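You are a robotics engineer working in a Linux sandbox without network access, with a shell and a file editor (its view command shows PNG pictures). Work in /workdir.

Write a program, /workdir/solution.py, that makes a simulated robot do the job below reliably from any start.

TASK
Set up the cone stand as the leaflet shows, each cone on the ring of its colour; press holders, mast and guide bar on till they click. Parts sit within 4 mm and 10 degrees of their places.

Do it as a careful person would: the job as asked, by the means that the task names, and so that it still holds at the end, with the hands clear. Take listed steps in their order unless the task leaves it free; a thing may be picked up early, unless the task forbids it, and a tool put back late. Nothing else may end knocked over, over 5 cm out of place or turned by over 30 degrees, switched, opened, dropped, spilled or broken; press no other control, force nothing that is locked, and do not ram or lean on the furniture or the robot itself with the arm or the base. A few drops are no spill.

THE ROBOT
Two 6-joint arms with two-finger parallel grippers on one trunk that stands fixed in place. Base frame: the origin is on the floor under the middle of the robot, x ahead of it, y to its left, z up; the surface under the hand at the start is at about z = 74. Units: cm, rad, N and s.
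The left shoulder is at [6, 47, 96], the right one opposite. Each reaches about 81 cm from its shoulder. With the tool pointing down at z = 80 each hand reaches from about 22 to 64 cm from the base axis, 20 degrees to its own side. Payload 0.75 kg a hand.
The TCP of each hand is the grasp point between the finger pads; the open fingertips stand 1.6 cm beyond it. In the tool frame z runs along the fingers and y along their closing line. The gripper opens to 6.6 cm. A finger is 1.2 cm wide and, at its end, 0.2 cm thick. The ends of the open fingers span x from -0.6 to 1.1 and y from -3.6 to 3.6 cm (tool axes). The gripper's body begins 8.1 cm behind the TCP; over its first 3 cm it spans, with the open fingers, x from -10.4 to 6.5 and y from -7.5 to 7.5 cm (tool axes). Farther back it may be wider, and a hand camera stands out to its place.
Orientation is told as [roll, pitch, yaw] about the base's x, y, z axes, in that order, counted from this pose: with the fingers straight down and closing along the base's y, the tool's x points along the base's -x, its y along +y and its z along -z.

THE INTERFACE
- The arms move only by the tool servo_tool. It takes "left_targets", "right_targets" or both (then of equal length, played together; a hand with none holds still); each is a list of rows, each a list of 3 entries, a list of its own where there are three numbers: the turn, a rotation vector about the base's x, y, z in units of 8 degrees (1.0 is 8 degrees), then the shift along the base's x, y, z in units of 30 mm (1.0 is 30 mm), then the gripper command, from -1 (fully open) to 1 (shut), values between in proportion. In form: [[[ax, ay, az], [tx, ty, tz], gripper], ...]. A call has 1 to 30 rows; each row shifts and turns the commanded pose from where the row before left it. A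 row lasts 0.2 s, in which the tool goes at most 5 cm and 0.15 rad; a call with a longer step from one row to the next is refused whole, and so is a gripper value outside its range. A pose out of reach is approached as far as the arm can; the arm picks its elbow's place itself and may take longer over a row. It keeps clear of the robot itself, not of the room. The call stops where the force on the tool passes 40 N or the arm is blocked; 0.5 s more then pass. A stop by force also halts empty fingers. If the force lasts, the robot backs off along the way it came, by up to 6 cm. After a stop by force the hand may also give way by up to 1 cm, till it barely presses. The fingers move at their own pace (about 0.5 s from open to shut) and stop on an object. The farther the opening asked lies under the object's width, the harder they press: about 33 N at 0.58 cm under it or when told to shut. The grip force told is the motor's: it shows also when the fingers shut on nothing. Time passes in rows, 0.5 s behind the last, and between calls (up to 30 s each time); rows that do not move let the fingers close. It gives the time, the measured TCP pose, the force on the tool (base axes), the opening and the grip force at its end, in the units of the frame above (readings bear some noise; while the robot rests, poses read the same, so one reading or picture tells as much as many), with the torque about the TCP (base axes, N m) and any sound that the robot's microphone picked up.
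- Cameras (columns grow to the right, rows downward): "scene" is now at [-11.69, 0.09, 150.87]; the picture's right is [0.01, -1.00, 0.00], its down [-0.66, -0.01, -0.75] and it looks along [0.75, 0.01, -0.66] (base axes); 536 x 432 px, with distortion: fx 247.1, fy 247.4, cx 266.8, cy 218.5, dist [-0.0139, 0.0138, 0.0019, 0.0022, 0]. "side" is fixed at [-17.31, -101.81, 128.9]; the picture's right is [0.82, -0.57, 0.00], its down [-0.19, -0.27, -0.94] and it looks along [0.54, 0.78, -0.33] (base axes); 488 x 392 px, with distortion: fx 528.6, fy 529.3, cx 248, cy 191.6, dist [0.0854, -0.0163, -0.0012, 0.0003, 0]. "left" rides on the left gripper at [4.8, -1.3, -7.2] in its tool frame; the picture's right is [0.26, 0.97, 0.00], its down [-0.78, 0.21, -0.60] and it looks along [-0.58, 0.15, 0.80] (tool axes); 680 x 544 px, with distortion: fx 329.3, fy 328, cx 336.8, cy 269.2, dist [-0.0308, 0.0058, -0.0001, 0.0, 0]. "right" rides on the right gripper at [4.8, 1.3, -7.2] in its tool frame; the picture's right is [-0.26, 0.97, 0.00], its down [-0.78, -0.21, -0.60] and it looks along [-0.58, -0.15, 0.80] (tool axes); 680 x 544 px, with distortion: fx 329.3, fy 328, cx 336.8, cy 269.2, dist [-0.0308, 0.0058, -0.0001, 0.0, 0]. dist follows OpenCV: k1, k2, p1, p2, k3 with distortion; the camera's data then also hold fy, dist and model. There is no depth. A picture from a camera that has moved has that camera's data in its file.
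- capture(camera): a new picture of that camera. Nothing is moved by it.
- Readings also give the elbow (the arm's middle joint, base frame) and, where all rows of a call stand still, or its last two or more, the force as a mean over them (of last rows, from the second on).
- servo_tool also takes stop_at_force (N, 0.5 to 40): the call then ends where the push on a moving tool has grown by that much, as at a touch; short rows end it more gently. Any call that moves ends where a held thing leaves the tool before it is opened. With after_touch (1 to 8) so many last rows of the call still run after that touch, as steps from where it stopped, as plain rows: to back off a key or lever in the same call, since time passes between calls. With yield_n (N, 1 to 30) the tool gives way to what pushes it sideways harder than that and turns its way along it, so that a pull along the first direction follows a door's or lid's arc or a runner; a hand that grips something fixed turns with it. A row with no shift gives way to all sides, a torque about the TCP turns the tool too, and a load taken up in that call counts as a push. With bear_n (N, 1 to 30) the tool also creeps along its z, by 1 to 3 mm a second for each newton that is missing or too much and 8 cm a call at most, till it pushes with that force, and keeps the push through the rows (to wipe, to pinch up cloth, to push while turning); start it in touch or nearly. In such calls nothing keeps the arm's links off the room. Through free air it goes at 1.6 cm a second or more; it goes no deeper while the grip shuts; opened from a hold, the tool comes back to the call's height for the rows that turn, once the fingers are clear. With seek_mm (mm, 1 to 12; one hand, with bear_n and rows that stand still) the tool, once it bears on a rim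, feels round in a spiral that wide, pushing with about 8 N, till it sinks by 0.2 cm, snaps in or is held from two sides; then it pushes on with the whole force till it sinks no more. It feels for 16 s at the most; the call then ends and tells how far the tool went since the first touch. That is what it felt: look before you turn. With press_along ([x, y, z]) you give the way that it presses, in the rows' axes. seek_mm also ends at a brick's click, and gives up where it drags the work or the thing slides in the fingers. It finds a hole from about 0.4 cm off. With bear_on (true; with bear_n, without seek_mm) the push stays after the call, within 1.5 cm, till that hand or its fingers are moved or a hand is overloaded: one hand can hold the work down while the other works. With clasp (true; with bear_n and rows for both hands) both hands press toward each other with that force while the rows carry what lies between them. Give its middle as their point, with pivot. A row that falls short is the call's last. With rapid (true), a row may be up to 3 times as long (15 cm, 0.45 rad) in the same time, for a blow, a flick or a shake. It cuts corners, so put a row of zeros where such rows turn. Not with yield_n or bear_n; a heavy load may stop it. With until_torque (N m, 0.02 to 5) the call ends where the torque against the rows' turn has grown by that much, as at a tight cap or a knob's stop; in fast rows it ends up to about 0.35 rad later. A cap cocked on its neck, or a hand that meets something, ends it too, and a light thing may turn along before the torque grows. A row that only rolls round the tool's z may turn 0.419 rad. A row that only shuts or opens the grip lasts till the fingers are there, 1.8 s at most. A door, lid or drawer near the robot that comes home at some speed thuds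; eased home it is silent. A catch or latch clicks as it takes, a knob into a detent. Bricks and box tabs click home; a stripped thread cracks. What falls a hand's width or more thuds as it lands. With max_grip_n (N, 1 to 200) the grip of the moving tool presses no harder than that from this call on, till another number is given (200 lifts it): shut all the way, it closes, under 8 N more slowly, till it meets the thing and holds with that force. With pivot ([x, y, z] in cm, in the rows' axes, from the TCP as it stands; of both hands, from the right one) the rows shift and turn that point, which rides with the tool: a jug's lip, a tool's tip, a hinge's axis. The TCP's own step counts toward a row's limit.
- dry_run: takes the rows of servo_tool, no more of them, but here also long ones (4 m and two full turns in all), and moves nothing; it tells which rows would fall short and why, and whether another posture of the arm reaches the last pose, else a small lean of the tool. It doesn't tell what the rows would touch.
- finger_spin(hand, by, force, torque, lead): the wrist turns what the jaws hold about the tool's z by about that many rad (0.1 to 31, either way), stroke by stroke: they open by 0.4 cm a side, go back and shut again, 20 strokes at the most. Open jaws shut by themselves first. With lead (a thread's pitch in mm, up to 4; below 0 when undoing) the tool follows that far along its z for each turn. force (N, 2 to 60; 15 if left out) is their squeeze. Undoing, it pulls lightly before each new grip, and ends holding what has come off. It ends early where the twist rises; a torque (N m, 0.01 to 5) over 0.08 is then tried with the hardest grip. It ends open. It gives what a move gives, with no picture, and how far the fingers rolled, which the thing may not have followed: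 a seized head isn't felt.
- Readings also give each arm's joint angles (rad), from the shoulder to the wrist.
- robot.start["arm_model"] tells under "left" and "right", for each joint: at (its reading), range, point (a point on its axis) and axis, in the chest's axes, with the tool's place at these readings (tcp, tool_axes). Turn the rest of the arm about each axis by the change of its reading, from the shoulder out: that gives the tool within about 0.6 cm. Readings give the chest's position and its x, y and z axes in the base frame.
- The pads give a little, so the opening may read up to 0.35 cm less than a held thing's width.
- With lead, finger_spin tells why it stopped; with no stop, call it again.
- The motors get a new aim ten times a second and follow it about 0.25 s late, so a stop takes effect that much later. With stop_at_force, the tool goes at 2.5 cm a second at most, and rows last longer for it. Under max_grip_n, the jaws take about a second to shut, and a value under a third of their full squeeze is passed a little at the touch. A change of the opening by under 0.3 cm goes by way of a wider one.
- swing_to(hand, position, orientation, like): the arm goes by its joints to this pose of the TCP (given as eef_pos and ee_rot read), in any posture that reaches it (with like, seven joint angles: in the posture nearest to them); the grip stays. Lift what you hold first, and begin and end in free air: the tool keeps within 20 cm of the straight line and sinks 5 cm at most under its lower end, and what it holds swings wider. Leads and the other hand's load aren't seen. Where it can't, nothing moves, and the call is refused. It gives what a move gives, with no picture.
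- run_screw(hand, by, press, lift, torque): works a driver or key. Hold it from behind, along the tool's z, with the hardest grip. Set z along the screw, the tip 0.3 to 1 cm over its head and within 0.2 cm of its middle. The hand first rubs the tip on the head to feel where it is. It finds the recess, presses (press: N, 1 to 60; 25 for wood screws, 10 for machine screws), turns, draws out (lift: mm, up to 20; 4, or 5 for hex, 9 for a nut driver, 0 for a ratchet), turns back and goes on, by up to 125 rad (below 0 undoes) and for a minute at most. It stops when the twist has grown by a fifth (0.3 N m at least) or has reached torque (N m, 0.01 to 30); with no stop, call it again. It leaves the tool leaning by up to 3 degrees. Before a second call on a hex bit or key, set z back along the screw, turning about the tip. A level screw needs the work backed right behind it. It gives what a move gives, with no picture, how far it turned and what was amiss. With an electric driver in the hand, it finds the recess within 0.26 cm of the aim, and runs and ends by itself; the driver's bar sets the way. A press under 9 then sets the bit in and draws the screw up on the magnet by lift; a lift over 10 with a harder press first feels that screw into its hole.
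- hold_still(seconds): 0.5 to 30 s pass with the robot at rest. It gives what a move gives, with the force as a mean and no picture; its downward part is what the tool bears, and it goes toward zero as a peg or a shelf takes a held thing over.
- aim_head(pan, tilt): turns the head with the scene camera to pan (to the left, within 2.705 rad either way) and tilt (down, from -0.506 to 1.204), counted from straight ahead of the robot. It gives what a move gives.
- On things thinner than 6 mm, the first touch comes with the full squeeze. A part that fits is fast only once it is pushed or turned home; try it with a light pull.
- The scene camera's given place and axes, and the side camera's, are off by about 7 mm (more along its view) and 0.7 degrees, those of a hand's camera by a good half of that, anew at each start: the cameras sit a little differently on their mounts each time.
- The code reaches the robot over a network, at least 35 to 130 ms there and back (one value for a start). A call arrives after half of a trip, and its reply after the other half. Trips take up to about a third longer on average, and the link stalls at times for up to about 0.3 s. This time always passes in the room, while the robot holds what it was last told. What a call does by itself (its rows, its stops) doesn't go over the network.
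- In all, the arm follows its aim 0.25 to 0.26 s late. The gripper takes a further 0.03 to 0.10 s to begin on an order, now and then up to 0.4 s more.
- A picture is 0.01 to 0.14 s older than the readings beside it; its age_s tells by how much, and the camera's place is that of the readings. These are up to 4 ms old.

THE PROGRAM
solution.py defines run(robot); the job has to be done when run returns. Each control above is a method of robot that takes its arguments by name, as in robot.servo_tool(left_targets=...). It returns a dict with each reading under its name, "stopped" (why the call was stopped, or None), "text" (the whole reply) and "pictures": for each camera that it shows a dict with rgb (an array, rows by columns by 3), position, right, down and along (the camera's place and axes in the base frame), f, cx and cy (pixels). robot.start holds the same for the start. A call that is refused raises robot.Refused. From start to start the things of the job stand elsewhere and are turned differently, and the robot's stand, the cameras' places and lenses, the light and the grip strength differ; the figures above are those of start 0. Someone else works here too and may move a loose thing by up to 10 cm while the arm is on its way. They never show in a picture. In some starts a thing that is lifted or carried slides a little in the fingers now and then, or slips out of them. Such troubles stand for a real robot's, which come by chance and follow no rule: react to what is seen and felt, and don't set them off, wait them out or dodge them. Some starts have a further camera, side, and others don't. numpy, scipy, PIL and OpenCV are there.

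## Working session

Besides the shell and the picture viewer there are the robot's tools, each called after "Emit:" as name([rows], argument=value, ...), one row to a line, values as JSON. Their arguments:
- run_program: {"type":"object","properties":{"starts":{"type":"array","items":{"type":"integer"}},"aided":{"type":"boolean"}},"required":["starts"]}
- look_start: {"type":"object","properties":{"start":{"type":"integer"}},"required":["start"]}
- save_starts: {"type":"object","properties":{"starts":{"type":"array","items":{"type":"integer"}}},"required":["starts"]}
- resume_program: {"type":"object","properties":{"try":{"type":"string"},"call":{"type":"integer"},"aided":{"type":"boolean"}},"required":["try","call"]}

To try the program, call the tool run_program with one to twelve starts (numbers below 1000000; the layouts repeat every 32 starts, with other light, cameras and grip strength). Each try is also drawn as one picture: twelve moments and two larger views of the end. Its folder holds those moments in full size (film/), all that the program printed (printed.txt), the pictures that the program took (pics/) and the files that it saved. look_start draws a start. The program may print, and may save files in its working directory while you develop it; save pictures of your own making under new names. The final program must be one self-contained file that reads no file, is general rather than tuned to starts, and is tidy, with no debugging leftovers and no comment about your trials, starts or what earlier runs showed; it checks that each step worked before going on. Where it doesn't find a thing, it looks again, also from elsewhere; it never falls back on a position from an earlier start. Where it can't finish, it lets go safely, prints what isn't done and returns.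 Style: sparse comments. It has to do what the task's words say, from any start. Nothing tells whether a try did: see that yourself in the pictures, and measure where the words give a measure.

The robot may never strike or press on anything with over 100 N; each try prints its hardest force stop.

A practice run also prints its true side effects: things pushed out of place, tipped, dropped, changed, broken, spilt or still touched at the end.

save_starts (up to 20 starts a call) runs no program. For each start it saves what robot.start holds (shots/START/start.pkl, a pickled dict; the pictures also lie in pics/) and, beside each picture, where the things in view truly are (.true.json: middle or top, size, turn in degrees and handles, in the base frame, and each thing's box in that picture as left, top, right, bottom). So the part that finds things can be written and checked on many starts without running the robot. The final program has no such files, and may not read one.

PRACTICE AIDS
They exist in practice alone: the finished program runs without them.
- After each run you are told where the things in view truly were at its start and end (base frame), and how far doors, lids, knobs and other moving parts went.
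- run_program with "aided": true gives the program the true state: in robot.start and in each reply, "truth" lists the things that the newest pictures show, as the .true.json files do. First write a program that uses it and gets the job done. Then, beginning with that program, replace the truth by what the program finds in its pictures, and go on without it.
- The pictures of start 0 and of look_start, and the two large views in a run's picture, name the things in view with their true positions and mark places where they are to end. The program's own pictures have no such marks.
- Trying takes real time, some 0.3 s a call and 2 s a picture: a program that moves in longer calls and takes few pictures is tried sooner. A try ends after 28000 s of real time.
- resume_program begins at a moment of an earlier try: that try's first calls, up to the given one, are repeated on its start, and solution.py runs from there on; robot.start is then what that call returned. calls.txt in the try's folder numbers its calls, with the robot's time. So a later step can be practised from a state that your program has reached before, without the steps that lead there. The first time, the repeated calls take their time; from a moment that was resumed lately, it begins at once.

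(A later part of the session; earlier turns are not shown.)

```bash
cd /workdir && cat src/i_job.py
```

```text
# ---------------------------------------------------------------- the job

PATIENCE = 7
HOVER = 0.9


class Job(Rig):
    def __init__(self, robot):
        super().__init__(robot)
        for cone, y in zip(self.cones, PIN_Y.values()):
            cone.seat = pose([0, y, 0.28])
        self.mast.seat, self.bar.seat = pose([0, 0, 0.2]), pose([0, 0, 0.2 + MAST_LENGTH - TIP_LENGTH])
        self.stages = [self.holders, self.cones, [self.mast], [self.bar]]
        self.current, self.offered, self.offers = None, set(), 0

    def seat(self, part):
        return self.errors.frame() @ part.seat

    def offset(self, part):
        return part.T[:3, 3] - self.seat(part)[:3, 3]

    def askew(self, part):
        return part.kind.differ(part.T[:3, :3], self.seat(part)[:3, :3])

    def raised(self, part, height, aside=(0, 0)):
        """The tool's pose that has the part so far above its seat."""
        return shifted(self.seat(part), np.r_[aside, height]) @ inv(part.local)

    def clicked(self):
        """Whether the part last offered has snapped home and not popped off again."""
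        sounds = re.findall("snap|click|pop", " ".join(self.left.heard))
        return bool(sounds) and sounds[-1] != "pop"

    def wishes(self, arm, part):
        return rate_seats(self.room, arm, part, self.seat(part)).max(1)

    def choose_holder(self):
        """Pairs the loose holders with the free pins, and gives the one that is easiest to fit."""
        holders = [h for h in self.holders if not h.fitted]
        seats = [pose(y * EY) for y in PIN_Y.values() if not any(h.fitted and h.seat[1, 3] == y for h in self.holders)]
        scores = np.full((len(holders), len(seats)), -10.0)
        for arm in self.arms:
            here = np.array([rate_picks(self.room, arm, h).max(1) for h in holders])
            there = np.array([rate_seats(self.room, arm, holders[0], self.errors.frame() @ s).max(1) for s in seats])
            scores = np.maximum(scores, (here[:, None] + there).max(2))
        scores -= [[np.linalg.norm(h.middle - apply(self.errors.frame(), s[:3, 3])) / 100 for s in seats] for h in holders]
        i, j = max(zip(*linear_sum_assignment(scores, maximize=True)), key=lambda pair: scores[pair])
        holders[i].seat = seats[j]
        return holders[i]

    def choose_cone(self):
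        """The cone that the others, once fitted, would hamper most."""
        cones = [c for c in self.cones if not c.fitted]

        def hampered(cone):
            others = [(c.kind.solids, self.seat(c)) for c in cones if c is not cone]
            here, scores = np.array([rate_picks(self.room, arm, cone).max(1) for arm in self.arms]), []
            for more in ([], others):
                there = np.array([rate_seats(self.room, arm, cone, self.seat(cone), more).max(1) for arm in self.arms])
                scores.append(max((here + there).max(), here.max() + there.max() - 2.5, -1))
            return 1.05 * scores[0] - scores[1] - 0.02 * abs(cone.seat[1, 3])

        return max(cones, key=hampered)

    def choose_grip(self, part):
        """The arm and grip that get a part to its seat: at once, by way of the other hand, or with a stop between."""
        kind, options = part.kind, []
        there = {arm: self.wishes(arm, part) for arm in self.arms}
        here = {arm: rate_picks(self.room, arm, part) for arm in self.arms}
        for arm in self.arms:
            here[arm] += 0.2 * min(part.mishaps, 4) * self.room.random.normal(size=here[arm].shape)
            for scores in (here[arm] + there[arm][:, None], here[arm] - 10):
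                options += [(scores[g, k], arm, g, k) for g, k in best_first(scores, 1)]
        for arm in self.arms if kind is not HOLDER_KIND else ():
            for g, in best_first(np.where(kind.firm, here[arm].max(1), -np.inf), 48):
                k = here[arm][g].argmax()
                if here[arm][g, k] + there[arm.other].max() - 2 > max(option[0] for option in options) + 0.2:
                    plan = plan_handover(self.room, arm, part, kind.turns[k] @ kind.grips[g], there[arm.other])
                    if plan:
                        options.append((here[arm][g, k] + there[arm.other][plan[2]] - 2, arm, g, k))
        if not options:
            return None
        score, arm, g, k = max(options, key=lambda option: option[0])
        return score, arm, kind.turns[k] @ kind.grips[g]

    def take(self, arm, part, grip):
        """Grips a part, lying or held out, after a look from close by. False if it has to be planned anew."""
        kind, planned = part.kind, part.T @ grip
        giver = part.bearer if part.bearer in self.arms else None
        arm.opening = kind.wide
        self.travel(arm, arm.solve(backed(planned, BACK)))
        view = self.look(arm, part)
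        if view.found.get(part) is False and part.mishaps < 3:
            if giver:
                raise Trouble(f"{part.name} wasn't seen in the other hand")
            part.mishaps += 1
            self.lose(part)
        if self.room.unsure:
            self.identify(view, arm)
        if not part.known:
            return False
        goal = part.T @ grip
        miss = np.linalg.norm(between(planned, goal).reshape(2, 3), axis=1)
        way = arm.solve(np.array([backed(goal, d) for d in (0, 2, 4.5)]))
        if self.room.clearance(arm, way, arm.gap, self.room.obstacles([part])).min() < -0.4 \
                or (miss > ([2.5, 20 * DEG] if giver else [1.2, 10 * DEG])).any():
            return False
        self.slide(arm, backed(goal, 4.5), backed(goal, 1.2))
        self.slide(arm, goal, pace=0.6, free=kind.is_firm(grip))
        if arm.settle(goal, 0.3, 2) > 1.0:
            raise Trouble(f"the hand didn't get to {part.name}")
        arm.grip(0)
        if arm.gap < 0.25:
            arm.grip(kind.wide)
            if not giver:
                self.lose(part)
            raise Trouble(f"the hand missed {part.name}")
        part.put(part.T, arm)
        part.local[1, 3] -= apply(part.local, apply(grip, PINCH))[1]
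        part.blur(0.25, 3)
        arm.load, self.offers = part, 0
        if giver:
            giver.load = None
            giver.grip(kind.wide)
            self.slide(giver, backed(giver.tool(), 5))
        else:
            self.slide(arm, shifted(arm.tool(), (kind.entry + 2 if part in self.offered else 4.5) * EZ))
        self.offered.discard(part)
        self.check(arm, True)
        return True

    def pick(self, part):
        """Takes a part, or else a neighbour that is in the way of the fingers."""
        choice = self.choose_grip(part)
        if choice:
            _, arm, grip = choice
            self.park(arm.other)
            return self.take(arm, part, grip)
        near = [p for p in self.parts if p.loose and p is not part and distances([(p.kind.solids, p.T)], part.middle, 20) < 9]
        if any(np.isfinite(rate_picks(self.room, arm, part, near)).any() for arm in self.arms):
            for other in sorted(near, key=lambda p: np.linalg.norm(p.middle - part.middle)):
                for arm in self.arms:
                    for g, k in best_first(rate_picks(self.room, arm, other), 1):
                        self.park(arm.other)
                        return self.take(arm, other, other.kind.turns[k] @ other.kind.grips[g])
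        try:
            self.shove(part)
        finally:
            self.lose(part)
        raise Trouble(f"no grip on {part.name}")

    def shove(self, part):
        """Pushes a part toward a place where the fingers can get round it."""
        plan = plan_shove(self.room, self.arms, part)
        if plan is None:
            return
        arm, start, shift = plan
        planned = part.middle
        self.park(arm.other)
        arm.opening = 0
        self.travel(arm, arm.solve(shifted(start, 5 * EZ)))
        if self.look(arm, part).found.get(part):
            start = shifted(start, (part.middle - planned) * [1, 1, 0])
            self.slide(arm, shifted(start, 1.5 * EZ))
            self.slide(arm, start, shifted(start, shift), pace=0.5, free=False)
            self.slide(arm, shifted(arm.tool(), 5 * EZ - unit(shift)), free=False)

    def release(self, arm, part, T, bearer=None):
        arm.send([arm.q] * 2)
        arm.grip(max(part.kind.narrow, min(arm.gap + 1.5, OPEN)))
        arm.load = None
        part.put(T, bearer)
        self.slide(arm, backed(arm.tool(), 4.5), pace=0.8)

    def set_down(self, arm, part):
        """Puts a part down in a free place, if possible one from which it can go straight to its seat."""
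        there = {a: self.wishes(a, part) for a in self.arms} if part is self.current else {arm: np.zeros(1)}
        held, taker = part.local, max(there, key=lambda a: there[a].max() + (a is arm))
        for lean in (0, 0.25, 0.5, 0.9):
            rests = plan_rests(self.room, arm, part, taker, lean)
            if rests:
                break
        else:
            raise Trouble(f"no place to put {part.name} down")

        def worth(T):
            part.put(T)
            return max((rate_picks(self.room, a, part) + there[a][:, None]).max() for a in there)

        T = max(rests, key=worth)
        part.mishaps += 1
        part.bearer, part.local = arm, held
        self.park(arm.other)
        self.travel(arm, arm.solve(shifted(T @ inv(held), 4 * EZ)))
        self.look(arm)
        self.slide(arm, shifted(T @ inv(part.local), 0.8 * EZ))
        self.slide(arm, shifted(T @ inv(part.local), -0.25 * EZ), pace=0.4, free=False)
        part.blur(0.3, 3)
        self.release(arm, part, T)

    def hand_over(self, giver, part):
        """Passes a part to the other hand so that it can be fitted from there. False if there is no such way."""
        kind, taker = part.kind, giver.other
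        if kind is HOLDER_KIND or not kind.is_firm(inv(part.local)):
            return False
        self.park(taker)
        plan = plan_handover(self.room, giver, part, inv(part.local), self.wishes(taker, part))
        if plan is None and np.isfinite(self.wishes(giver, part)).any():
            plan = plan_handover(self.room, giver, part, inv(part.local), np.where(kind.firm, kind.likings, -np.inf))
        if plan is None:
            return False
        _, q, g, k = plan
        self.travel(giver, q)
        self.look(giver)
        if not self.take(taker, part, kind.turns[k] @ kind.grips[g]):
            raise Trouble(f"{part.name} wasn't where the other hand expected it")
        return True

    def watch(self, arm, part, aslant):
        """Brings the free hand's camera before the place where the part meets its seat."""
        B, mouth = self.errors.frame(), self.seat(part)[:3, 3] + part.kind.entry * EZ
        points = mouth + np.concatenate([ring(0.7, z, n=4) for z in (-0.5, 1, 2.5)])
        if part is self.bar:
            along = (1, 1.2 * arm.side, -0.75) if aslant else (1, 0, -0.4)
        else:
            along = (1, 0.5 * arm.side, -1.3) if aslant else (1, 0, -0.4)
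            rings = sorted(PIN_Y.values(), key=lambda y: abs(y - part.seat[1, 3]))[:2]
            points = np.r_[points, apply(B, np.concatenate([ring(3.4, 0, y, 6) for y in rings]))]
        lowered = arm.other.solve(self.raised(part, 0))
        self.travel(arm, self.viewpoint(arm, points, 17, along, 3, lowered))

    def aligned(self, arm, part):
        """Looks at the held part and its seat. False unless both were seen."""
        view = self.look(arm)
        if part is not self.bar:
            return bool(view.base and view.found.get(part))
        seen = self.measure(self.mast, view, arm, [(0.12, 0.1), (0.5, 0.1)], 0.68)
        part.seat[:2, 3] = apply(self.mast.local, MAST_LENGTH * EZ)[:2]
        return bool(seen and view.found.get(part))

    def lower(self, arm, part, aside):
        """Lowers the part into the mouth of its seat by the shoulder alone, so that no other joint's play spoils the aim."""
        for left in range(6, -1, -1):
            miss, J = self.offset(part) - np.r_[aside, part.kind.entry], arm.jacobian(part.T[:3, 3])[:3, :3]
            rise = J[:, 1] / J[2, 1]
            if not left or np.linalg.norm(miss - miss[2] * rise) < (0.14 if part.kind.round else 0.09):
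                break
            step = np.linalg.solve(J, HOVER * rise - miss)
            self.check(arm, arm.follow([arm.q + np.r_[step * (np.abs(step) > JITTER[:3] / 2), 0, 0, 0]]))
        goal = arm.q - (miss[2] + 0.8) / J[2, 1] * np.eye(6)[1]
        self.check(arm, arm.follow(stretch(arm.q, goal, 0.3 * DEG)[1:], free=False))
        for force in (4, 8):
            if not self.clicked() and self.offset(part)[2] > part.kind.entry - 0.55:
                self.check(arm, arm.push(arm.q, force, part.T[:3, 3]))

    def enter(self, arm, part):
        """Brings the part over its seat and into the mouth of it. Gives the arm whose camera watches."""
        kind, eye = part.kind, arm
        if part is self.bar:
            self.settle_in(self.mast)
        self.travel(arm, arm.solve(self.raised(part, kind.entry + 2)))
        for attempt, aside in enumerate(((0, 0), (0, 0), (0, 0), (0.25, 0), (-0.25, 0), (0, 0.2), (0, -0.2))):
            seen = self.aligned(arm, part) and kind.round and part.mishaps + attempt < 2
            for aslant in (True, False):
                if not (seen and kind.round):
                    eye = arm.other
                    self.watch(eye, part, aslant)
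                    seen = self.aligned(eye, part) or seen
            if self.base_lost:
                raise Trouble("the base isn't where it was")
            if not seen and part.mishaps < 2:
                raise Trouble(f"{part.name} wasn't seen over its seat")
            if self.askew(part) > 20 * DEG:
                raise Trouble(f"{part.name} has turned in the hand")
            self.offered.add(part)
            self.base_touched = True
            self.slide(arm, self.raised(part, kind.entry + HOVER + 0.1, aside), pace=0.6)
            if not kind.round:
                self.aligned(eye, part)
            self.lower(arm, part, aside)
            self.errors.doubt_base(0.15, 0.4)
            if self.clicked():
                return eye
            self.aligned(eye, part)
            miss = self.offset(part)
            if miss[2] < kind.entry - 0.4 and np.hypot(*miss[:2]) < 0.7 and self.askew(part) < 12 * DEG:
                return eye
            self.slide(arm, shifted(arm.tool(), (kind.entry + 1.6 - miss[2]) * EZ), pace=0.6, free=False)
        raise Trouble(f"{part.name} didn't find its seat")

    def straightened(self, arm, part, height):
        """The tool's pose that has an entered part so far above its seat, as nearly straight as the arm can reach."""
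        aside = self.offset(part)[:2] * (not part.kind.round)
        way = between(part.T, shifted(self.seat(part), np.r_[aside, height]))
        tools = [nudge(part.T, np.r_[way[:3], share * way[3:]]) @ inv(part.local) for share in (1, 0.7, 0.4, 0)]
        return next((T for T in tools if arm.ease(arm.solve(T)) > -0.2), tools[-1])

    def resists(self, arm, part):
        """Whether a part that is all the way home stays there under a light pull."""
        height = self.offset(part)[2]
        if abs(height) > 0.17:
            return False
        self.check(arm, arm.push(arm.q, -5, part.T[:3, 3]))
        return self.offset(part)[2] < height + 0.15

    def press(self, arm, part, eye):
        """Pushes straight down, harder each time, till the part is home. True if it is fast there."""
        kind = part.kind
        self.slide(arm, self.straightened(arm, part, min(0.3 * kind.clicks, self.offset(part)[2])), pace=0.45, free=False)
        for force in (4, 8, 13, 19, 26) if kind.clicks else (3, 7):
            if self.clicked() or (not kind.clicks and self.offset(part)[2] < 0.15):
                break
            if force > 10:
                arm.send([arm.q] * 2)
                if self.aligned(eye, part) and force > 15 and self.resists(arm, part):
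                    return True
            if self.offset(part)[2] < -0.7 or self.askew(part) > 12 * DEG:
                break
            self.check(arm, arm.push(arm.solve(self.straightened(arm, part, 0)), force, part.T[:3, 3]) or not arm.stopped)
        return self.clicked()

    def insert(self, arm, part):
        kind = part.kind
        self.park(arm.other)
        arm.heard.clear()
        try:
            eye = self.enter(arm, part)
            fast = self.clicked() or self.press(arm, part, eye)
        except Trouble:
            fast = kind.clicks and self.clicked()
            if not fast:
                raise
        self.errors.doubt_base(*((0.5, 1.2) if kind.clicks else (0.2, 0.5)))
        if kind.clicks and not fast:
            part.blur(0.5, 4)
            raise Trouble(f"{part.name} didn't click")
        part.fitted = kind.clicks
        arm.heard.clear()
        self.release(arm, part, self.seat(part), self.errors)
        self.settle_in(part)
        if not (kind.clicks or self.inspect(part, arm)):
            raise Trouble(f"{part.name} doesn't sit right")

    def settle_in(self, part):
        part.put(self.seat(part), self.errors)
        part.cov = None
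        part.blur(0.1, 0.7)

    def inspect(self, part, arm=None):
        """Looks at a seat. A part found there counts as loose unless it sits right and, if it should, has clicked."""
        part.fitted = False
        seat, fast = self.seat(part), self.clicked() or not part.kind.clicks
        self.left.heard.clear()
        for attempt in range(0 if arm else 1, 3):
            self.settle_in(part)
            if attempt:
                arm = self.right if (seat[1, 3] < 0) == (attempt == 1) else self.left
                self.park(arm.other)
                view = self.view(arm, apply(seat, part.kind.shell[::2, :3]), 14 + part.kind.length / 2, (1, 0.3 * arm.side, -0.5), part)
            else:
                view = self.look(arm, part)
            miss = self.offset(part)
            if view.found[part] and fast and np.hypot(*miss[:2]) < 0.55 and miss[2] < 0.4 and angle(part.T[:3, 2], EZ) < 7 * DEG:
                self.settle_in(part)
                part.fitted = True
                return True
            if view.found[part] and attempt:
                part.put(part.T)
                return False
        self.offered.discard(part)
        self.lose(part)
        return False

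    def deliver(self, arm, part):
        """Does the next thing with a held part."""
        self.look(arm)
        self.offers += 1
        if part is not self.current or self.offers > 3:
            return self.set_down(arm, part)
        turn = best_turn(self.room, arm, part, self.seat(part)) if part.kind.is_steady(inv(part.local)) else None
        if turn is not None:
            part.seat = part.seat @ turn
            self.insert(arm, part)
        elif not self.hand_over(arm, part):
            self.set_down(arm, part)

    def withdraw(self, arm):
        """Gets a hand out of a tight place after a step has failed."""
        if arm.load and arm.gap < 0.25:
            self.lose(arm.load)
        part, T = arm.load, arm.tool()
        grip, shell = (inv(part.local), part.kind.shell) if part else (None, None)
        if self.room.clearance(arm, arm.q[None], arm.gap, self.room.bodies([part]), grip, shell)[0] > 1:
            return
        if not part and arm.gap < 3:
            arm.grip(3)
        for way in [backed(T, 6)] * (part is None) + [shifted(T, height * EZ) for height in (6, 4, 3, 2.3, 1.7)]:
            if arm.ease(arm.solve(way)) > -0.25:
                arm.follow(arm.line(way, 0.8), free=False)
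                return

    def review(self):
        """Checks that the cones are still on; their place is all that holds them."""
        scene = self.overview()
        for cone in self.cones:
            if filled(scene, cone.pieces, cone.T, self.around(cone)) < 0.6:
                self.inspect(cone)
        for arm in self.arms:
            self.park(arm)
        return all(cone.fitted for cone in self.cones)

    def step(self):
        """Does the next thing that is due. True when all is done."""
        stage = next((stage for stage in self.stages if not all(p.fitted for p in stage)), None)
        holding = [arm for arm in self.arms if arm.load]
        gone = [part for part in self.offered if not part.known]
        if self.room.board is None or self.base_lost:
            self.find_base()
        elif holding:
            self.deliver(holding[0], holding[0].load)
        elif gone:
            self.inspect(gone[0])
        elif stage is None:
            return self.review()
        elif self.room.unsure or not all(part.known for part in stage):
            self.search(stage)
        else:
            self.current = self.choose_holder() if stage is self.holders else self.choose_cone() if stage is self.cones else stage[0]
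            self.pick(self.current)
        return False

    def work(self):
        for arm in self.arms:
            self.calibrate(arm)
        failures = 0
        for _ in range(110):
            count = sum(part.fitted for part in self.parts)
            try:
                if self.step():
                    return
                failures *= sum(part.fitted for part in self.parts) <= count
            except Exception as trouble:
                print("Trouble:", trouble)
                failures += 1
                if self.current:
                    self.current.mishaps += 1
                for arm in self.arms:
                    self.withdraw(arm)
                if failures > PATIENCE:
                    return

    def finish(self):
        """Puts down what is still held and takes the hands away."""
        self.current = None
        for arm in self.arms:
            for _ in range(3):
                try:
                    if arm.load:
                        self.set_down(arm, arm.load)
                    self.park(arm)
                    break
                except Exception as trouble:
                    print("Trouble:", trouble)
                    self.withdraw(arm)


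def run(robot):
    job = Job(robot)
    try:
        job.work()
    finally:
        job.finish()
    undone = [part.name for part in job.parts if not part.fitted]
    print("Not fitted: " + ", ".join(undone) if undone else "The cone stand is set up.")
```

```bash
cd /workdir && cat src/h_job.py
```

```text
# ---------------------------------------------------------------- seeing and moving

class Rig:
    """Both arms with their cameras, and what they know of the room."""

    def __init__(self, robot):
        self.robot, self.errors = robot, Errors()
        self.left, self.right = self.arms = [Arm(robot, name, self.errors) for name in ("left", "right")]
        self.left.other, self.right.other, self.right.heard = self.right, self.left, self.left.heard
        self.holders = [Part("a holder", HOLDER_KIND, HOLDER, "dark") for _ in COLOURS]
        self.cones = [Part(f"the {colour} cone", CONE_KIND, cone_model(colour), colour) for colour in COLOURS]
        self.mast, self.bar = Part("the mast", MAST_KIND, MAST, "steel"), Part("the guide bar", BAR_KIND, BAR, "dark")
        self.parts = self.holders + self.cones + [self.mast, self.bar]
        self.room = Room(self.errors, self.parts)
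        self.head_error, self.head_gain = pose(), 1.0
        self.base_touched = self.base_lost = False

    def lose(self, part):
        for arm in self.arms:
            if arm.load is part:
                arm.load = None
        part.forget()
        self.room.unsure = True

    def hiders(self, arm, parts):
        return [(p.pieces, p.T) for p in parts if p.known] + [(a.cover(), a.tool()) for a in self.arms if a is not arm]

    def around(self, part, arm=None):
        """The models that may hide some of a part from that arm's camera."""
        return self.hiders(arm, [p for p in self.parts if p is not part]) + [(BASE + BASE_BODY, self.errors.frame())]

    def stand(self):
        """The base and what is fitted to it, as one model."""
        return BASE + [piece.moved(p.local, 0.15) for p in self.holders + self.cones if p.fitted
                       for piece in p.pieces if piece.look != "grey"]

    def unseen(self, view, arm, look):
        """Masks what is no table, or shows something known that might be taken for a part of that look."""
        mask = view.blank()
        alike = [p for p in BASE if p.look in (look, "any", "darker")] + BASE_BODY * (look in ("steel", "odd"))
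        things = [(alike, self.errors.frame()), (LEAFLET_BODY, self.room.leaflet), (PLATFORM, self.head_error)]
        for pieces, T in things + [(p.pieces, p.T) for p in self.parts if p.known]:
            view.paint(mask, pieces, T)
        for a in self.arms:
            for centre, radius in list(zip(*self.room.standing(a)))[-7 if a is arm else 0:]:
                if view.depth(centre) > radius:
                    at, size = view.project(centre).clip(-9e3, 9e3), (radius + 1) * view.K[0, 0] / view.depth(centre)
                    cv2.circle(mask, at.astype(int).tolist(), int(size), 1, -1)
        pixels = np.stack(np.meshgrid(np.arange(0, view.width, 4), np.arange(0, view.height, 4)), -1)
        x, y, _ = apply(inv(self.room.board), view.at_height(pixels, TABLE_Z)).T
        beside = ((x < -19.3) | (x > 60) | (np.abs(y) > 67)).astype(np.uint8).reshape(pixels.shape[:2])
        beside = cv2.resize(beside, None, fx=4, fy=4)[:view.height, :view.width]
        return grown(mask, 0.3 * view.K[0, 0] / (view.eye[2] - BOARD_Z) + 1.5) | view.blocked | beside

    def shift_room(self, D):
        """Keeps the room in step with a better idea of where the untouched base stands."""
        self.room.board, self.room.leaflet, self.head_error = D @ self.room.board, D @ self.room.leaflet, D @ self.head_error
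        for part in self.parts:
            if part.loose:
                part.put(D @ part.T)

    def sight_base(self, arm, view):
        """Learns from the base in a hand's picture. None if too little of it should show."""
        B, model = self.errors.frame(), self.stand()
        others = self.hiders(arm, [p for p in self.parts if not (p.fitted and p.kind.round)])
        X = outline(view, model, B, others)[0]
        if len(X) < 60:
            return None
        cov = moved_cov(self.errors.base_cov(arm), B[:3, :3] @ X.mean(0))
        reach = np.clip(3 * np.sqrt(np.trace(cov[:3, :3])) * view.K[0, 0] / view.depth(apply(B, X.mean(0))), 6, 75)
        for reach in (reach, 50) if reach < 30 else (reach,):
            start = best_shift(view, model, B, others, reach) if reach > 8 else B
            steps = (20, 14, 9, 5, 3, 2, 2) if reach > 20 else (7, 4, 2, 2)
            fit = fit_model(view, model, start, spread(2, 4), others, steps, B)
            if fit.support > 0.55 and fit.count > 45:
                doubt = 2 * np.linalg.inv(fit.info) + moved_cov(np.linalg.inv(spread(0.025, 0.12)), -B[:3, :3] @ X.mean(0))
                learnt = self.errors.learn(arm, fit.T, doubt)
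                if not learnt and fit.support > 0.7 and fit.count > 100:
                    self.base_touched = True
                    self.errors.doubt_base(1.5, 5)
                    self.errors.moved_far(arm)
                    learnt = self.errors.learn(arm, fit.T, doubt)
                if not self.base_touched:
                    self.shift_room(self.errors.frame() @ inv(B))
                view.T = arm.tool() @ arm.mount
                return learnt
        self.base_lost = self.base_lost or (len(X) > 250 and fit.support < 0.35)
        return False

    def in_socket(self, T):
        return np.linalg.norm(apply(inv(self.errors.frame()), T[:3, 3])) < SOCKET_HEIGHT + 0.4

    def measure(self, part, view, arm, doubts, needed=0.45):
        """Fits a part, allowing for ever more doubt (cm, degrees). None if too little of it should show."""
        T, others = part.T, self.around(part, arm)
        pieces = UPRIGHT_MAST if part is self.mast and abs(T[2, 2]) > 0.9 else part.pieces
        X = outline(view, pieces, T, others)[0]
        if len(X) < 25:
            return None
        lever, best = X.mean(0), Fit(T, None)

        def refit(start, shift, twist):
            axes, cov = np.kron(np.eye(2), start[:3, :3]), part.cov + moved_cov(np.linalg.inv(spread(shift, twist)), -lever)
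            reach = 2 * np.sqrt(np.trace(moved_cov(cov, lever)[:3, :3])) * view.K[0, 0] / view.depth(apply(T, lever))
            fit = search_model(view, pieces, start, np.linalg.inv(axes @ cov @ axes.T), others, np.clip(reach, 4, 60))
            plain = fit.count > 100 and fit.support > 0.8
            return fit if plain or (fit.count >= 18 and filled(view, pieces, fit.T, others) > 0.4) else Fit(start, None)

        def better(fit, least):
            return fit if fit.support > max(best.support + 0.08, least) else best

        for shift, twist in doubts:
            if best.support < 0.7:
                best = better(refit(T, shift, twist), 0)
        if part is self.bar or (part is self.mast and part.bearer not in (arm, self.errors)):
            axis = EZ if part is self.mast else EY
            worth, marks = lengthwise(view, pieces, best.T, others, axis)
            starts = [] if marks > 0.85 and best.support > 0.7 else likely_slides(view, pieces, T, others, axis)
            if part is self.mast and foot_shown(view, best.T, others) < 0:
                starts = likely_slides(view, pieces, best.T @ END_FOR_END, others, axis) + starts
            for start in starts:
                fit = refit(start, 0.3, 3)
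                more, marks = lengthwise(view, pieces, fit.T, others, axis)
                if more > worth + 12 and marks > 0.6 and fit.support > 0.65:
                    best, worth = fit, more
        if best.support < 0.6 and part.bearer in self.arms:
            pinch = part.bearer.tool() @ pose(PINCH)
            for swing in (8, -8, 17, -17, 27, -27, 38, -38):
                if best.support < 0.8:
                    best = better(refit(pinch @ pose(R=about(1, swing * DEG)) @ inv(pinch) @ T, 0.6, 6), 0.65)
        moved = part.loose and not part.kind.round and np.linalg.norm(apply(best.T, lever) - apply(T, lever)) > 1.5
        if best.support < needed or moved:
            if part.loose and len(X) > 40 and filled(view, pieces, T, others) < 0.2:
                self.lose(part)
            return False
        if part is self.bar and hub_shown(view, best.T, others) < 0.8:
            fit = refit(best.T @ UPSIDE_DOWN, 0.3, 8)
            if hub_shown(view, fit.T, others) > hub_shown(view, best.T, others) + 0.2 and fit.support > best.support - 0.05:
                best = fit
        twist = foot_turn(view, best.T, others) if part is self.mast and not self.in_socket(best.T) else 0
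        if abs(twist) > 3 * DEG:
            fit = refit(best.T @ pose(R=about(2, twist)), 0.3, 1.5)
            best = fit if fit.support > best.support - 0.1 else best
        axes = np.kron(np.eye(2), best.T[:3, :3])
        part.put(best.T, part.bearer)
        part.cov, part.viewer = axes.T @ np.linalg.inv(best.info) @ axes, arm
        return True

    def look(self, arm, *wanted):
        """Takes a hand's picture and learns from it; its found tells which parts were about where expected."""
        view = arm.capture()
        view.base, view.found = self.sight_base(arm, view), {}
        for part in self.parts:
            if part.known and part.bearer is arm:
                view.found[part] = self.measure(part, view, arm, [(0.05, 0.7), (0.3, 4), (0.8, 12)])
            elif part.known and part.bearer is arm.other and part.viewer is arm:
                view.found[part] = self.measure(part, view, arm, [(0.08, 0.3), (0.3, 2), (0.9, 10)])
            elif part.known and (part in wanted or part.bearer is arm.other):
                view.found[part] = self.measure(part, view, arm, [(0.3, 2), (0.9, 10)])
            elif part.loose and view.depth(part.middle) < 35:
                view.found[part] = self.measure(part, view, arm, [(0.25 if view.base else 0.5, 1.5)])
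        return view

    def check(self, arm, went):
        if arm.load and arm.gap < 0.25:
            part = arm.load
            self.lose(part)
            raise Trouble(f"{part.name} slipped out of the hand")
        if not went:
            raise Trouble(f"the {arm.name} arm was stopped: {arm.stopped or 'out of reach'}")

    def travel(self, arm, goal, tries=2):
        if arm.ease(goal) < -0.3:
            raise Trouble(f"the {arm.name} arm can't reach")
        for margin in (2.0, 1.3, 0.7):
            chain = self.room.route(arm, goal, margin)
            if chain is not None:
                break
        else:
            raise Trouble(f"no free way for the {arm.name} arm")
        path = []
        for a, b in zip(chain, chain[1:]):
            count = int(np.abs((b - a) * [1.5, 1.5, 1.2, 0.8, 0.8, 0.6]).max() / (0.07 if arm.load else 0.1)) + 3
            ramp = np.cumsum(np.minimum(np.minimum(np.arange(count), np.arange(count)[::-1]) + 1, 3))
            path += list(a + (b - a) * (ramp / ramp[-1])[:, None])
        went = arm.follow(path)
        if np.abs(chain[-1] - chain[0]).max() > 0.12:
            self.errors.moved_far(arm)
            if arm.load:
                arm.load.viewer = None
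        if not (went or arm.stopped) and tries:
            return self.travel(arm, goal, tries - 1)
        self.check(arm, went)

    def slide(self, arm, *goals, pace=1.2, free=True):
        """Goes along straight lines through the poses."""
        path = np.concatenate([arm.line(b, pace, a) for a, b in zip((None,) + goals, goals)])
        if arm.ease(path).min() < min(arm.ease(arm.q), -0.25) - 0.05 or np.abs(np.diff(path, axis=0)).max(initial=0) > 0.5:
            raise Trouble(f"the {arm.name} arm can't reach")
        self.check(arm, arm.follow(path, free))
        if free and np.linalg.norm(between(arm.tool(), goals[-1])[:3]) > 1.8:
            raise Trouble(f"the {arm.name} hand was held up")

    def park(self, arm):
        if np.abs(arm.q - PARKED).max() > 0.1:
            arm.opening = 0 if arm.load else OPEN
            self.travel(arm, PARKED)

    def viewpoint(self, arm, points, distance, along, insist=1.0, later=None):
        arm.opening = 0 if arm.load else OPEN
        q = plan_view(self.room, arm, points, distance, np.array(along, float), insist, later)
        if q is None:
            raise Trouble(f"no place for the {arm.name} camera")
        return q

    def view(self, arm, points, distance, along, *wanted):
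        self.travel(arm, self.viewpoint(arm, points, distance, along))
        return self.look(arm, *wanted)

    def calibrate(self, arm):
        """Finds how the hand's camera truly sits, trying again before another background if need be."""
        pic = self.robot.start.get("pictures", {}).get(arm.name)
        for waist in (0.3, 0, 0.6, None):
            view = View(pic or self.robot.capture(camera=arm.name)["pictures"][arm.name])
            arm.mount, support = find_mount(view, arm.told, arm.gap)
            if support > 0.6 or waist is None:
                break
            pic = None
            self.travel(arm, PARKED + [waist, 0, 0, 0, 0, 0])

    def overview(self, tilt=0.88):
        """The head camera's picture, with the arms out of the way."""
        for arm in self.arms[::-1]:
            self.park(arm)
        self.robot.aim_head(pan=0, tilt=tilt)
        view = View(self.robot.capture(camera="scene")["pictures"]["scene"], self.head_gain)
        view.T = self.head_error @ view.read
        return view

    def find_base(self):
        """Finds the base anywhere, and at first the board and the leaflet too; then both hands look at it."""
        for tilt in (0.88, 0.7, 1.05):
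            view = self.overview(tilt)
            B = guess_base(view)
            if B is not None:
                break
        else:
            raise Trouble("the base wasn't found")
        B = fit_model(view, BASE, B, spread((1, 1, 0.05), (0.1, 0.1, 3)), (), (3, 2, 2)).T
        self.errors.place_base(B, 1.5, 1.5)
        if self.room.board is None:
            board = find_board(view, B)
            self.head_gain = colour_gain(view, board)
            self.room.leaflet, self.room.board = find_leaflet(view.regained(self.head_gain), board), board
        else:
            self.base_touched = True
        self.base_lost, seen = False, 0
        for arm in self.arms:
            self.park(arm.other)
            for middle, distance, along in ((-9, 30, (0.3, 0.2 * arm.side, -1)), (-7, 19, (0.5, arm.side, -0.75))):
                points = np.concatenate([ring(3, 0, arm.side * middle + y, 5) for y in both(0.15 * distance)])
                view = self.view(arm, apply(self.errors.frame(), points), distance, along)
                seen += bool(view.base)
                if distance > 25:
                    arm.gain = colour_gain(view, self.room.board)
                    self.identify(view.regained(arm.gain), arm)
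        if seen < 2:
            self.base_lost = True
            raise Trouble("the hands didn't see the base")

    def identify(self, view, arm):
        """Finds, in a hand's picture, the missing parts that it shows whole."""
        glimpsed = view.blank()
        for group in [[cone] for cone in self.cones] + [self.holders, [self.bar], [self.mast]]:
            missing = [part for part in group if not part.known]
            if not missing:
                continue
            part = missing[0]
            unseen = self.unseen(view, arm, part.look) | grown(glimpsed, 4)
            for fit in find_part(view, self.room, part, self.around(part, arm), unseen, len(missing)):
                P = apply(fit.T, part.kind.shell[:, :3])
                shown = view.open_at(view.project(P), 6)
                whole = shown.mean() > 0.95 if part.kind.round else shown.mean() > 0.75 and shown[[0, 19]].all()
                if missing and fit.support > 0.55 and fit.count > 22:
                    missing[0].suspect(fit.T)
                    if whole and view.depth(P).mean() < 55:
                        missing[0].put(fit.T)
                        missing.pop(0).blur(0.35, 4)
                view.paint(glimpsed, part.pieces, fit.T)
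        self.room.unsure = self.room.unsure and not all(part.known for part in self.parts)

    def search(self, needed):
        """Looks for missing parts where the head camera or a hint points, and for needed ones all over the table."""
        scene = self.overview()
        for attempt, (distance, lean) in enumerate(((28, 0.15), (22, -0.3), (33, 0.4))):
            self.room.unsure = True
            looked = np.zeros((1, 3))
            for _ in range(14):
                if all(part.known for part in (needed if attempt else self.parts)):
                    break
                clues = find_clues(scene, self.unseen(scene, None, "odd"))
                clues += [part.hint for part in self.parts if not part.known and part.hint is not None]
                if attempt == 2:
                    clues += [apply(self.room.board, ring(9, 1, y, 8) + x * EX) for y in (40, 14, -14, -40) for x in (-8, 14)]
                clues = [c for c in clues if np.linalg.norm(looked - c.mean(0), axis=1).min() > 3]
                if not clues:
                    break
                middle = self.errors.x[1]
                last = self.left if np.abs(self.left.q - PARKED).max() > 0.1 else self.right
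                clue = next((c for c in clues if (c[:, 1].mean() - middle) * last.side < 8), clues[0])
                arm = last if (clue[:, 1].mean() - middle) * last.side < 8 else last.other
                looked = np.r_[looked, [clue.mean(0)]]
                self.park(arm.other)
                points = np.r_[clue, 1.3 * clue - 0.3 * clue.mean(0), ring(4, n=8) + clue.mean(0)]
                arm.opening = OPEN
                q = plan_view(self.room, arm, points, distance, np.array([lean, 0.2 * arm.side, -1]))
                if q is not None:
                    self.travel(arm, q)
                    self.identify(self.look(arm), arm)
        self.room.unsure = False
        for part in needed:
            if not part.known:
                raise Trouble(f"{part.name} wasn't found")
```

```bash
cd /workdir && cat drop.py; sed -n 308,338p runs/030_start2/trace.txt | cut -c1-220; ls runs/030_start2; grep -n -i "snap\|click\|thud" runs/030_start2/calls.txt | tail -5 | cut -c1-200
```

```text
# dev: lets go of some parts on the way, to practise finding and fetching them again
PATIENCE=7; _follow=Arm.follow; DROPS={}; RNG=[]
def follow(a,path,free=True):
    p=a.load
    if not RNG: RNG.append(np.random.default_rng(int(abs(a.robot.start['left_eef_pos'][0])*1e4)+int(abs(a.robot.start['right_eef_pos'][1])*1e2)))
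    g=RNG[0]
    if p is not None and p not in DROPS: DROPS[p]=g.choice([0,1,2],p=[.4,.3,.3] if not p.kind.round else [.7,.1,.2])
    if p is None or not DROPS[p] or not free or a.other.load is p: return _follow(a,path,free)
    DROPS[p]-=1
    if DROPS[p]: return _follow(a,path,free)
    k=int(g.integers(max(len(path)//4,1),len(path)+1)); _follow(a,path[:k],free); say('    DROP',p.name,p.middle); a.grip(p.kind.wide); a.grip(0)
    return _follow(a,path[k:] if k<len(path) else path[-1:],free)
Arm.follow=follow
    push 4: F [-4.4, -1.6, 6.0] moved [-0.04  0.12 -0.5 ]
    press right the mast left: F [-4.4, -1.6, 6.0] gap 0.87 off [ 0.11  0.09 -0.06] true [52.9, -4.6, 90.3] tilt 0/0 err [ 0.53 -0.01 -0.06] base [52.9, -4.6] -90.0 err [ 0.45 -0.08]
    slide right: F [-3.3, -1.9, -0.7] gap 2.99
    choose_grip the guide bar: 2.33 right pinch [-0.   -3.4   1.25] z [ 0.    0.64 -0.77] toolz [-0.22  0.61 -0.76]
[309 t780 r1088] take right the guide bar
  look 79 right base None 0.0 0.0 gui+1.00 0.3s
        gui true [33.8, -13.4, 76.1] tilt 0/1 err [ 0.35 -0.23 -0.02] base [52.9, -4.6] -90.0 err [ 0.45 -0.08]
    slide right: F [2.1, 1.0, -1.8] gap 3.55
    slide right: F [0.1, -0.1, -0.4] gap 3.55
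    slide right: F [0.1, 0.6, -1.3] gap 1.23
  look 80 right base None 0.0 0.0 gui+0.91 1.4s
        gui true [33.8, -13.3, 80.8] tilt 1/3 err [ 0.33 -0.2  -0.1 ] base [52.9, -4.6] -90.0 err [ 0.45 -0.08]
[316 t794 r1104] insert right the guide bar
    DROP the guide bar [ 53.36  -4.62 106.37]
Trouble: the guide bar slipped out of the hand
[321 t809 r1117] search 
  look 81 scene
  look 82 right base True 0.02 0.0  0.5s
  look 83 right base True 0.03 0.1  0.3s
  look 84 right base True 0.04 0.1  0.2s
  look 85 right base True 0.06 0.1  0.3s
  look 86 right base True 0.03 0.1  0.2s
  look 87 right base None 0.0 0.0  0.0s
  look 88 right base True 0.01 0.0  0.1s
  look 89 left base None 0.0 0.0  0.1s
  look 90 left base None 0.0 0.0  0.0s
  look 91 left base True 0.11 0.1  0.3s
  look 92 left base True 0.04 0.1  0.3s
Trouble: the guide bar wasn't found
[347 t871 r1180] search 
  look 93 scene
calls.txt
film
film.png
log.pkl
moves.pkl
pics
printed.txt
solution.py
states.pkl
trace.txt
```

```bash
cd /workdir && cat runs/030_start2/printed.txt | tail -20 | cut -c1-200; sed -n 312,324p runs/030_start2/calls.txt | cut -c1-260; cat xlib.py | cut -c1-260
```

```text
Trouble: a holder slipped out of the hand
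Trouble: a holder slipped out of the hand
Trouble: the blue cone slipped out of the hand
Trouble: the guide bar slipped out of the hand
Trouble: the guide bar wasn't found
Trouble: the guide bar wasn't found
Trouble: the guide bar wasn't found
Trouble: the guide bar wasn't found
Trouble: the guide bar wasn't found
Trouble: the guide bar wasn't found
Trouble: the guide bar wasn't found
Not fitted: the guide bar
sim 1271 real 1636 cpu 202 looks 165 fmax 13
312 789.0 s servo_tool
313 790.8 s servo_tool
314 792.2 s servo_tool
315 794.5 s servo_tool
316 794.6 s capture
317 802.8 s servo_tool
318 804.2 s servo_tool
319 805.6 s servo_tool
320 807.0 s servo_tool
321 808.7 s servo_tool
322 813.9 s servo_tool
323 815.1 s aim_head
324 815.2 s capture


import pickle, time, traceback, builtins
np.set_printoptions(precision=2,suppress=True,linewidth=170)
LOG=[]; T0=time.time(); SPENT={}; TXT=[]
def say(*a): TXT.append(' '.join(map(str,a)))
def print(*a): say(*a); builtins.print(*a)
class Spy:
    def __init__(s,r): s._r=r; s.start=r.start; s.Refused=r.Refused; s.last=r.start.get('truth') or []; s.cap=None; s.n=0; s.clock=0; s.fmax=0; s.F={}; s.resets={'left':0,'right':0}; s.cmd={h:pose(r.start[h+'_eef_pos'],Rotation.from_euler('xyz',r.start[h+'_ee_
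    def __getattr__(s,n):
        f=getattr(s._r,n)
        def g(**k):
            t=time.time(); rep=f(**k); s.last=rep.get('truth') or s.last; s.n+=1; SPENT[n]=SPENT.get(n,0)+time.time()-t; s.clock=rep.get('clock',s.clock)
            if n=='capture': s.cap=rep
            for h in s.cmd:
                for rv,tv,_ in k.get(h+'_targets',()): s.cmd[h]=nudge(s.cmd[h],np.r_[np.array(tv)*3,np.array(rv)*8*DEG])
                if h+'_targets' in k and (rep.get('stopped') or any('out of reach' in key for key in rep)): s.resets[h]+=1
            for h in ('left','right'):
                if h+'_contact_force' in rep: s.F[h]=rep[h+'_contact_force']; s.fmax=max(s.fmax,np.linalg.norm(rep[h+'_contact_force']))
            if rep.get('heard') or rep.get('stopped'): say('    >> heard',rep.get('heard'),'stopped',rep.get('stopped'))
            if any('out of reach' in key for key in rep): say('    >> out of reach')
            return rep
        return g
def tr(rig,name,near=None):
    c=[t for t in rig.robot.last if name in t['name']]
    if not c: return None
    t=c[0] if near is None else min(c,key=lambda t:np.linalg.norm(np.array(t['centre'])-near))
    return t['centre'],t['tilt'],t['yaw']
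def trp(rig,part):
    if not part.known: return 'unknown'
    n,m={HOLDER_KIND:('holder',2.1),CONE_KIND:('overlock',5.3),MAST_KIND:('mast',12.6),BAR_KIND:('bar',.85)}[part.kind]
    c=apply(part.T,[0,0,m]); t=tr(rig,n,c); b=tr(rig,'stand base'); tilt=round(np.degrees(angle(part.T[:3,2],EZ)))
    if not t: return f'est {c} tilt {tilt}'
    s=f'true {t[0]} tilt {t[1]}/{tilt} err {c-t[0]}'
    return s+(f' base {b[0][:2]} {b[2]} err {rig.errors.x[:2]-b[0][:2]}' if b else '')
def short(p): return p.name.split()[1][:3]
def snap(self,arm,v,cam):
    LOG.append(dict(cam=cam,pic=dict(self.robot.cap['pictures'][cam]),T=v.T,gain=v.gain,tool=arm and arm.tool(),gap=arm and arm.gap,truth=self.robot.last,B=self.errors.frame(),
        parts=[p.T if p.known else None for p in self.parts],arms=[(a.q,a.gap,a.tool(),a.mount) for a in self.arms],x=self.errors.x.copy(),cov=self.errors.cov.copy(),board=self.room.board,leaflet=self.room.leaflet,call=self.robot.n))
_look=Rig.look; _measure=Rig.measure; _search_model=search_model; FITS=[]
def search_model(*a):
    f=_search_model(*a); FITS.append(f); return f
def measure(self,part,view,arm,*doubts):
    FITS.clear(); r=_measure(self,part,view,arm,*doubts)
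    if part.fitted and FITS: say("        seated",short(part),r,[round(f.support,2) for f in FITS],trp(self,part))
    if r is not None:
        f=max(FITS,key=lambda f:f.support); self.told.append(f"{short(part)}{'+' if r else '-' if part.known else ' LOST'}{f.support:.2f}"[:-3].replace('0.','')+f'{f.support:.2f}'[1:])
    return r
def look(self,arm,*wanted):
    W=arm.tool(); t0=time.process_time(); self.told=[]; before=[(p.T if p.known else None,p.cov) for p in self.parts]; v=_look(self,arm,*wanted); m=between(W,arm.tool())
    say('  look',len(LOG),arm.name,'base',v.base,np.linalg.norm(m[:3]).round(2),np.degrees(np.linalg.norm(m[3:])).round(1),' '.join(self.told),f'{time.process_time()-t0:.1f}s')
    for p in self.parts:
        if p in wanted or p.bearer in self.arms: say('       ',short(p),trp(self,p))
    snap(self,arm,v,arm.name); LOG[-1]['before']=before
    return v
Rig.look=look; Rig.measure=measure
_overview=Rig.overview
def overview(self,*a):
    v=_overview(self,*a); say('  look',len(LOG),'scene'); snap(self,None,v,'scene'); return v
Rig.overview=overview
_identify=Rig.identify
def identify(self,view,arm):
    old=[p for p in self.parts if p.known]; _identify(self,view,arm)
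    for p in self.parts:
        if p.known and p not in old: say('      new',short(p),trp(self,p).split(' base')[0])
Rig.identify=identify
def trace(cls,name,after=None):
    f=getattr(cls,name)
    def g(self,*a,**k):
        d=' '.join(x.name for x in a if hasattr(x,'name'))
        if not after: say(f'[{self.robot.n} t{self.robot.clock:.0f} r{time.time()-T0:.0f}] {name} {d}')
        try: r=f(self,*a,**k)
        except Trouble: raise
        except Exception:
            if name=='step': say(traceback.format_exc(limit=-3))
            raise
        if after:
            s=after(self,r,*a)
            if s: say(f'    {name} {d}:',s)
        return r
    setattr(cls,name,g)
def held(s,r,arm,*a):
    near=arm.load and arm.load.seat is not None and np.linalg.norm(s.offset(arm.load))<7
    return f"F {s.robot.F[arm.name]} gap {arm.gap}"+(f' off {s.offset(arm.load)} '+(trp(s,arm.load) if s.robot.last else '') if near else '')
for n in ('shove','take','hand_over','insert','set_down','search','find_base','inspect','review','finish'): trace(Job,n)
for n in ('slide','lower','press'): trace(Job,n,held)
trace(Job,'step',lambda s,r:'')
trace(Job,'choose_grip',lambda s,r,p:r and f'{r[0]:.2f} {r[1].name} pinch {apply(r[2],PINCH)} z {r[2][:3,2]} toolz {(p.T@r[2])[:3,2]}')
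STATES=[]; _step=Job.step; AK=('aim','play','sag','drive_cov','opening','gain','mount'); PK=('local','cov','seat','fitted','mishaps'); JK=('head_error','head_gain','base_touched','base_lost')
def step(j):
    ix=lambda p:None if p is None else j.parts.index(p); B=[None,j.left,j.right,j.errors]
    STATES.append(copy.deepcopy(dict(call=j.robot.n,x=j.errors.x,cov=j.errors.cov,arms=[({k:getattr(a,k) for k in AK},ix(a.load)) for a in j.arms],parts=[({k:getattr(p,k) for k in PK},B.index(p.bearer)) for p in j.parts],
        room=(j.room.board,j.room.leaflet,j.room.unsure),job={k:getattr(j,k) for k in JK},current=ix(j.current),offered=[ix(p) for p in j.offered])))
    return _step(j)
Job.step=step
def restore(j,s):
    px=lambda i:None if i is None else j.parts[i]; B=[None,j.left,j.right,j.errors]
    j.errors.x,j.errors.cov=s['x'],s['cov']; j.room.board,j.room.leaflet,j.room.unsure=s['room']; vars(j).update(s['job']); j.current=px(s['current']); j.offered={px(i) for i in s['offered']}
    for a,(d,l) in zip(j.arms,s['arms']): vars(a).update(d); a.load=px(l)
    for p,(d,b) in zip(j.parts,s['parts']): vars(p).update(d); p.bearer=B[b]
RESUME=None; PATIENCE=5; MOVES=[]; _ld=Arm.learn_drive; _push=Arm.push
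def learn_drive(a,miss,way):
    MOVES.append(dict(side=a.side,call=a.robot.n,q=a.q.copy(),miss=miss,way=way,sag=a.sag,play=a.play,aim=a.aim.copy(),load=a.load and a.load.name,cmd=a.robot.cmd[a.name].copy(),resets=a.robot.resets[a.name],J=a.jacobian(a.tool()[:3,3]))); _ld(a,miss,way)
def push(a,q,force,point):
    z=a.tool()[:3,3]; r=_push(a,q,force,point); say(f'    push {force}: F {a.robot.F[a.name]} moved {a.tool()[:3,3]-z}'); return r
Arm.learn_drive=learn_drive; Arm.push=push
_init=Job.__init__
def init(j,robot):
    _init(j,robot)
    if RESUME:
        restore(j,pickle.loads(RESUME)); j.calibrate=lambda arm:None; robot.n=pickle.loads(RESUME)['call']
Job.__init__=init
_run=run
def run(robot):
    spy=Spy(robot)
    try: _run(spy)
    finally:
        for l in LOG: l['pic']['rgb']=cv2.imencode('.png',np.asarray(l['pic']['rgb']))[1]
        pickle.dump(LOG,open('log.pkl','wb')); pickle.dump(STATES,open('states.pkl','wb')); pickle.dump(MOVES,open('moves.pkl','wb')); print(f'sim {spy.clock:.0f} real {time.time()-T0:.0f} cpu {time.process_time():.0f} looks {len(LOG)} fmax {spy.fmax:.0f}'); o
```

```bash
cd /workdir && grep -n "DROP\|Trouble\|^\[" runs/030_start10/trace.txt | cut -c1-160 | head -120
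```

```text
1:[0 t0 r0] find_base 
10:[13 t35 r51] search 
23:[24 t72 r95] take right a holder
28:    DROP a holder [ 50.84 -40.14  80.44]
29:Trouble: a holder slipped out of the hand
30:[33 t90 r116] search 
35:[38 t101 r131] take right a holder
43:[45 t116 r151] insert right a holder
56:[57 t145 r204] take right a holder
64:[65 t164 r232] insert right a holder
65:    DROP a holder [ 39.84 -22.25  83.22]
66:Trouble: a holder slipped out of the hand
67:[69 t176 r247] search 
76:[83 t219 r314] take left a holder
84:[91 t234 r335] insert left a holder
85:    DROP a holder [47.6   3.26 86.5 ]
86:Trouble: a holder slipped out of the hand
87:[95 t246 r349] search 
100:Trouble: a holder wasn't found
101:[121 t324 r449] search 
114:Trouble: a holder wasn't found
115:[147 t400 r548] search 
128:Trouble: a holder wasn't found
129:[173 t475 r643] search 
142:Trouble: a holder wasn't found
143:[199 t551 r738] search 
154:[217 t606 r800] take right a holder
157:[220 t614 r808] search 
164:[230 t641 r839] take right a holder
172:[237 t657 r855] insert right a holder
173:    DROP a holder [47.58 -4.59 85.48]
174:Trouble: a holder slipped out of the hand
175:[241 t666 r864] search 
180:[246 t679 r880] take right a holder
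188:[253 t695 r896] insert right a holder
202:[269 t736 r949] take left the green cone
210:[277 t754 r974] set_down left the green cone
217:[284 t778 r1003] take left a holder
225:[291 t793 r1018] hand_over left a holder
226:[291 t793 r1018] set_down left a holder
233:[298 t809 r1038] take left a holder
241:[306 t828 r1055] insert left a holder
260:[326 t880 r1120] take right a holder
268:[334 t896 r1136] hand_over right a holder
269:[334 t896 r1136] set_down right a holder
276:[342 t916 r1157] take right a holder
284:[349 t930 r1170] insert right a holder
299:[364 t976 r1229] take left the green cone
307:[372 t995 r1249] insert left the green cone
317:[382 t1020 r1277] inspect the green cone left
321:[384 t1028 r1286] take right the red cone
329:[391 t1042 r1300] insert right the red cone
330:    DROP the red cone [ 49.25 -16.23  90.79]
331:Trouble: the red cone slipped out of the hand
332:[395 t1052 r1310] search 
337:[400 t1064 r1326] take right the red cone
345:[408 t1087 r1349] insert right the red cone
357:[423 t1126 r1395] inspect the red cone right
361:[426 t1138 r1406] take right the yellow cone
369:[434 t1157 r1423] insert right the yellow cone
382:[452 t1199 r1469] inspect the yellow cone right
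386:[454 t1209 r1481] take left the blue cone
391:    DROP the blue cone [51.42 17.05 83.15]
392:Trouble: the blue cone slipped out of the hand
393:[464 t1233 r1500] search 
402:[477 t1265 r1535] take left the blue cone
410:[484 t1280 r1548] hand_over left the blue cone
413:[486 t1286 r1556] take right the blue cone
421:[494 t1304 r1577] insert right the blue cone
431:[505 t1334 r1617] inspect the blue cone right
435:[506 t1334 r1622] take right the mast
443:[513 t1355 r1644] insert right the mast
444:    DROP the mast [46.22 -9.66 93.36]
464:Trouble: the mast has turned in the hand
467:[542 t1429 r1773] insert right the mast
501:[581 t1509 r1884] take right the guide bar
509:[588 t1523 r1902] insert right the guide bar
530:Trouble: the right arm can't reach
531:[606 t1566 r1969] review 
533:[611 t1584 r1983] inspect the yellow cone
536:[613 t1590 r1990] inspect the green cone
539:[617 t1606 r2003] inspect the red cone
542:[619 t1610 r2008] inspect the blue cone
545:[623 t1621 r2018] finish 
```

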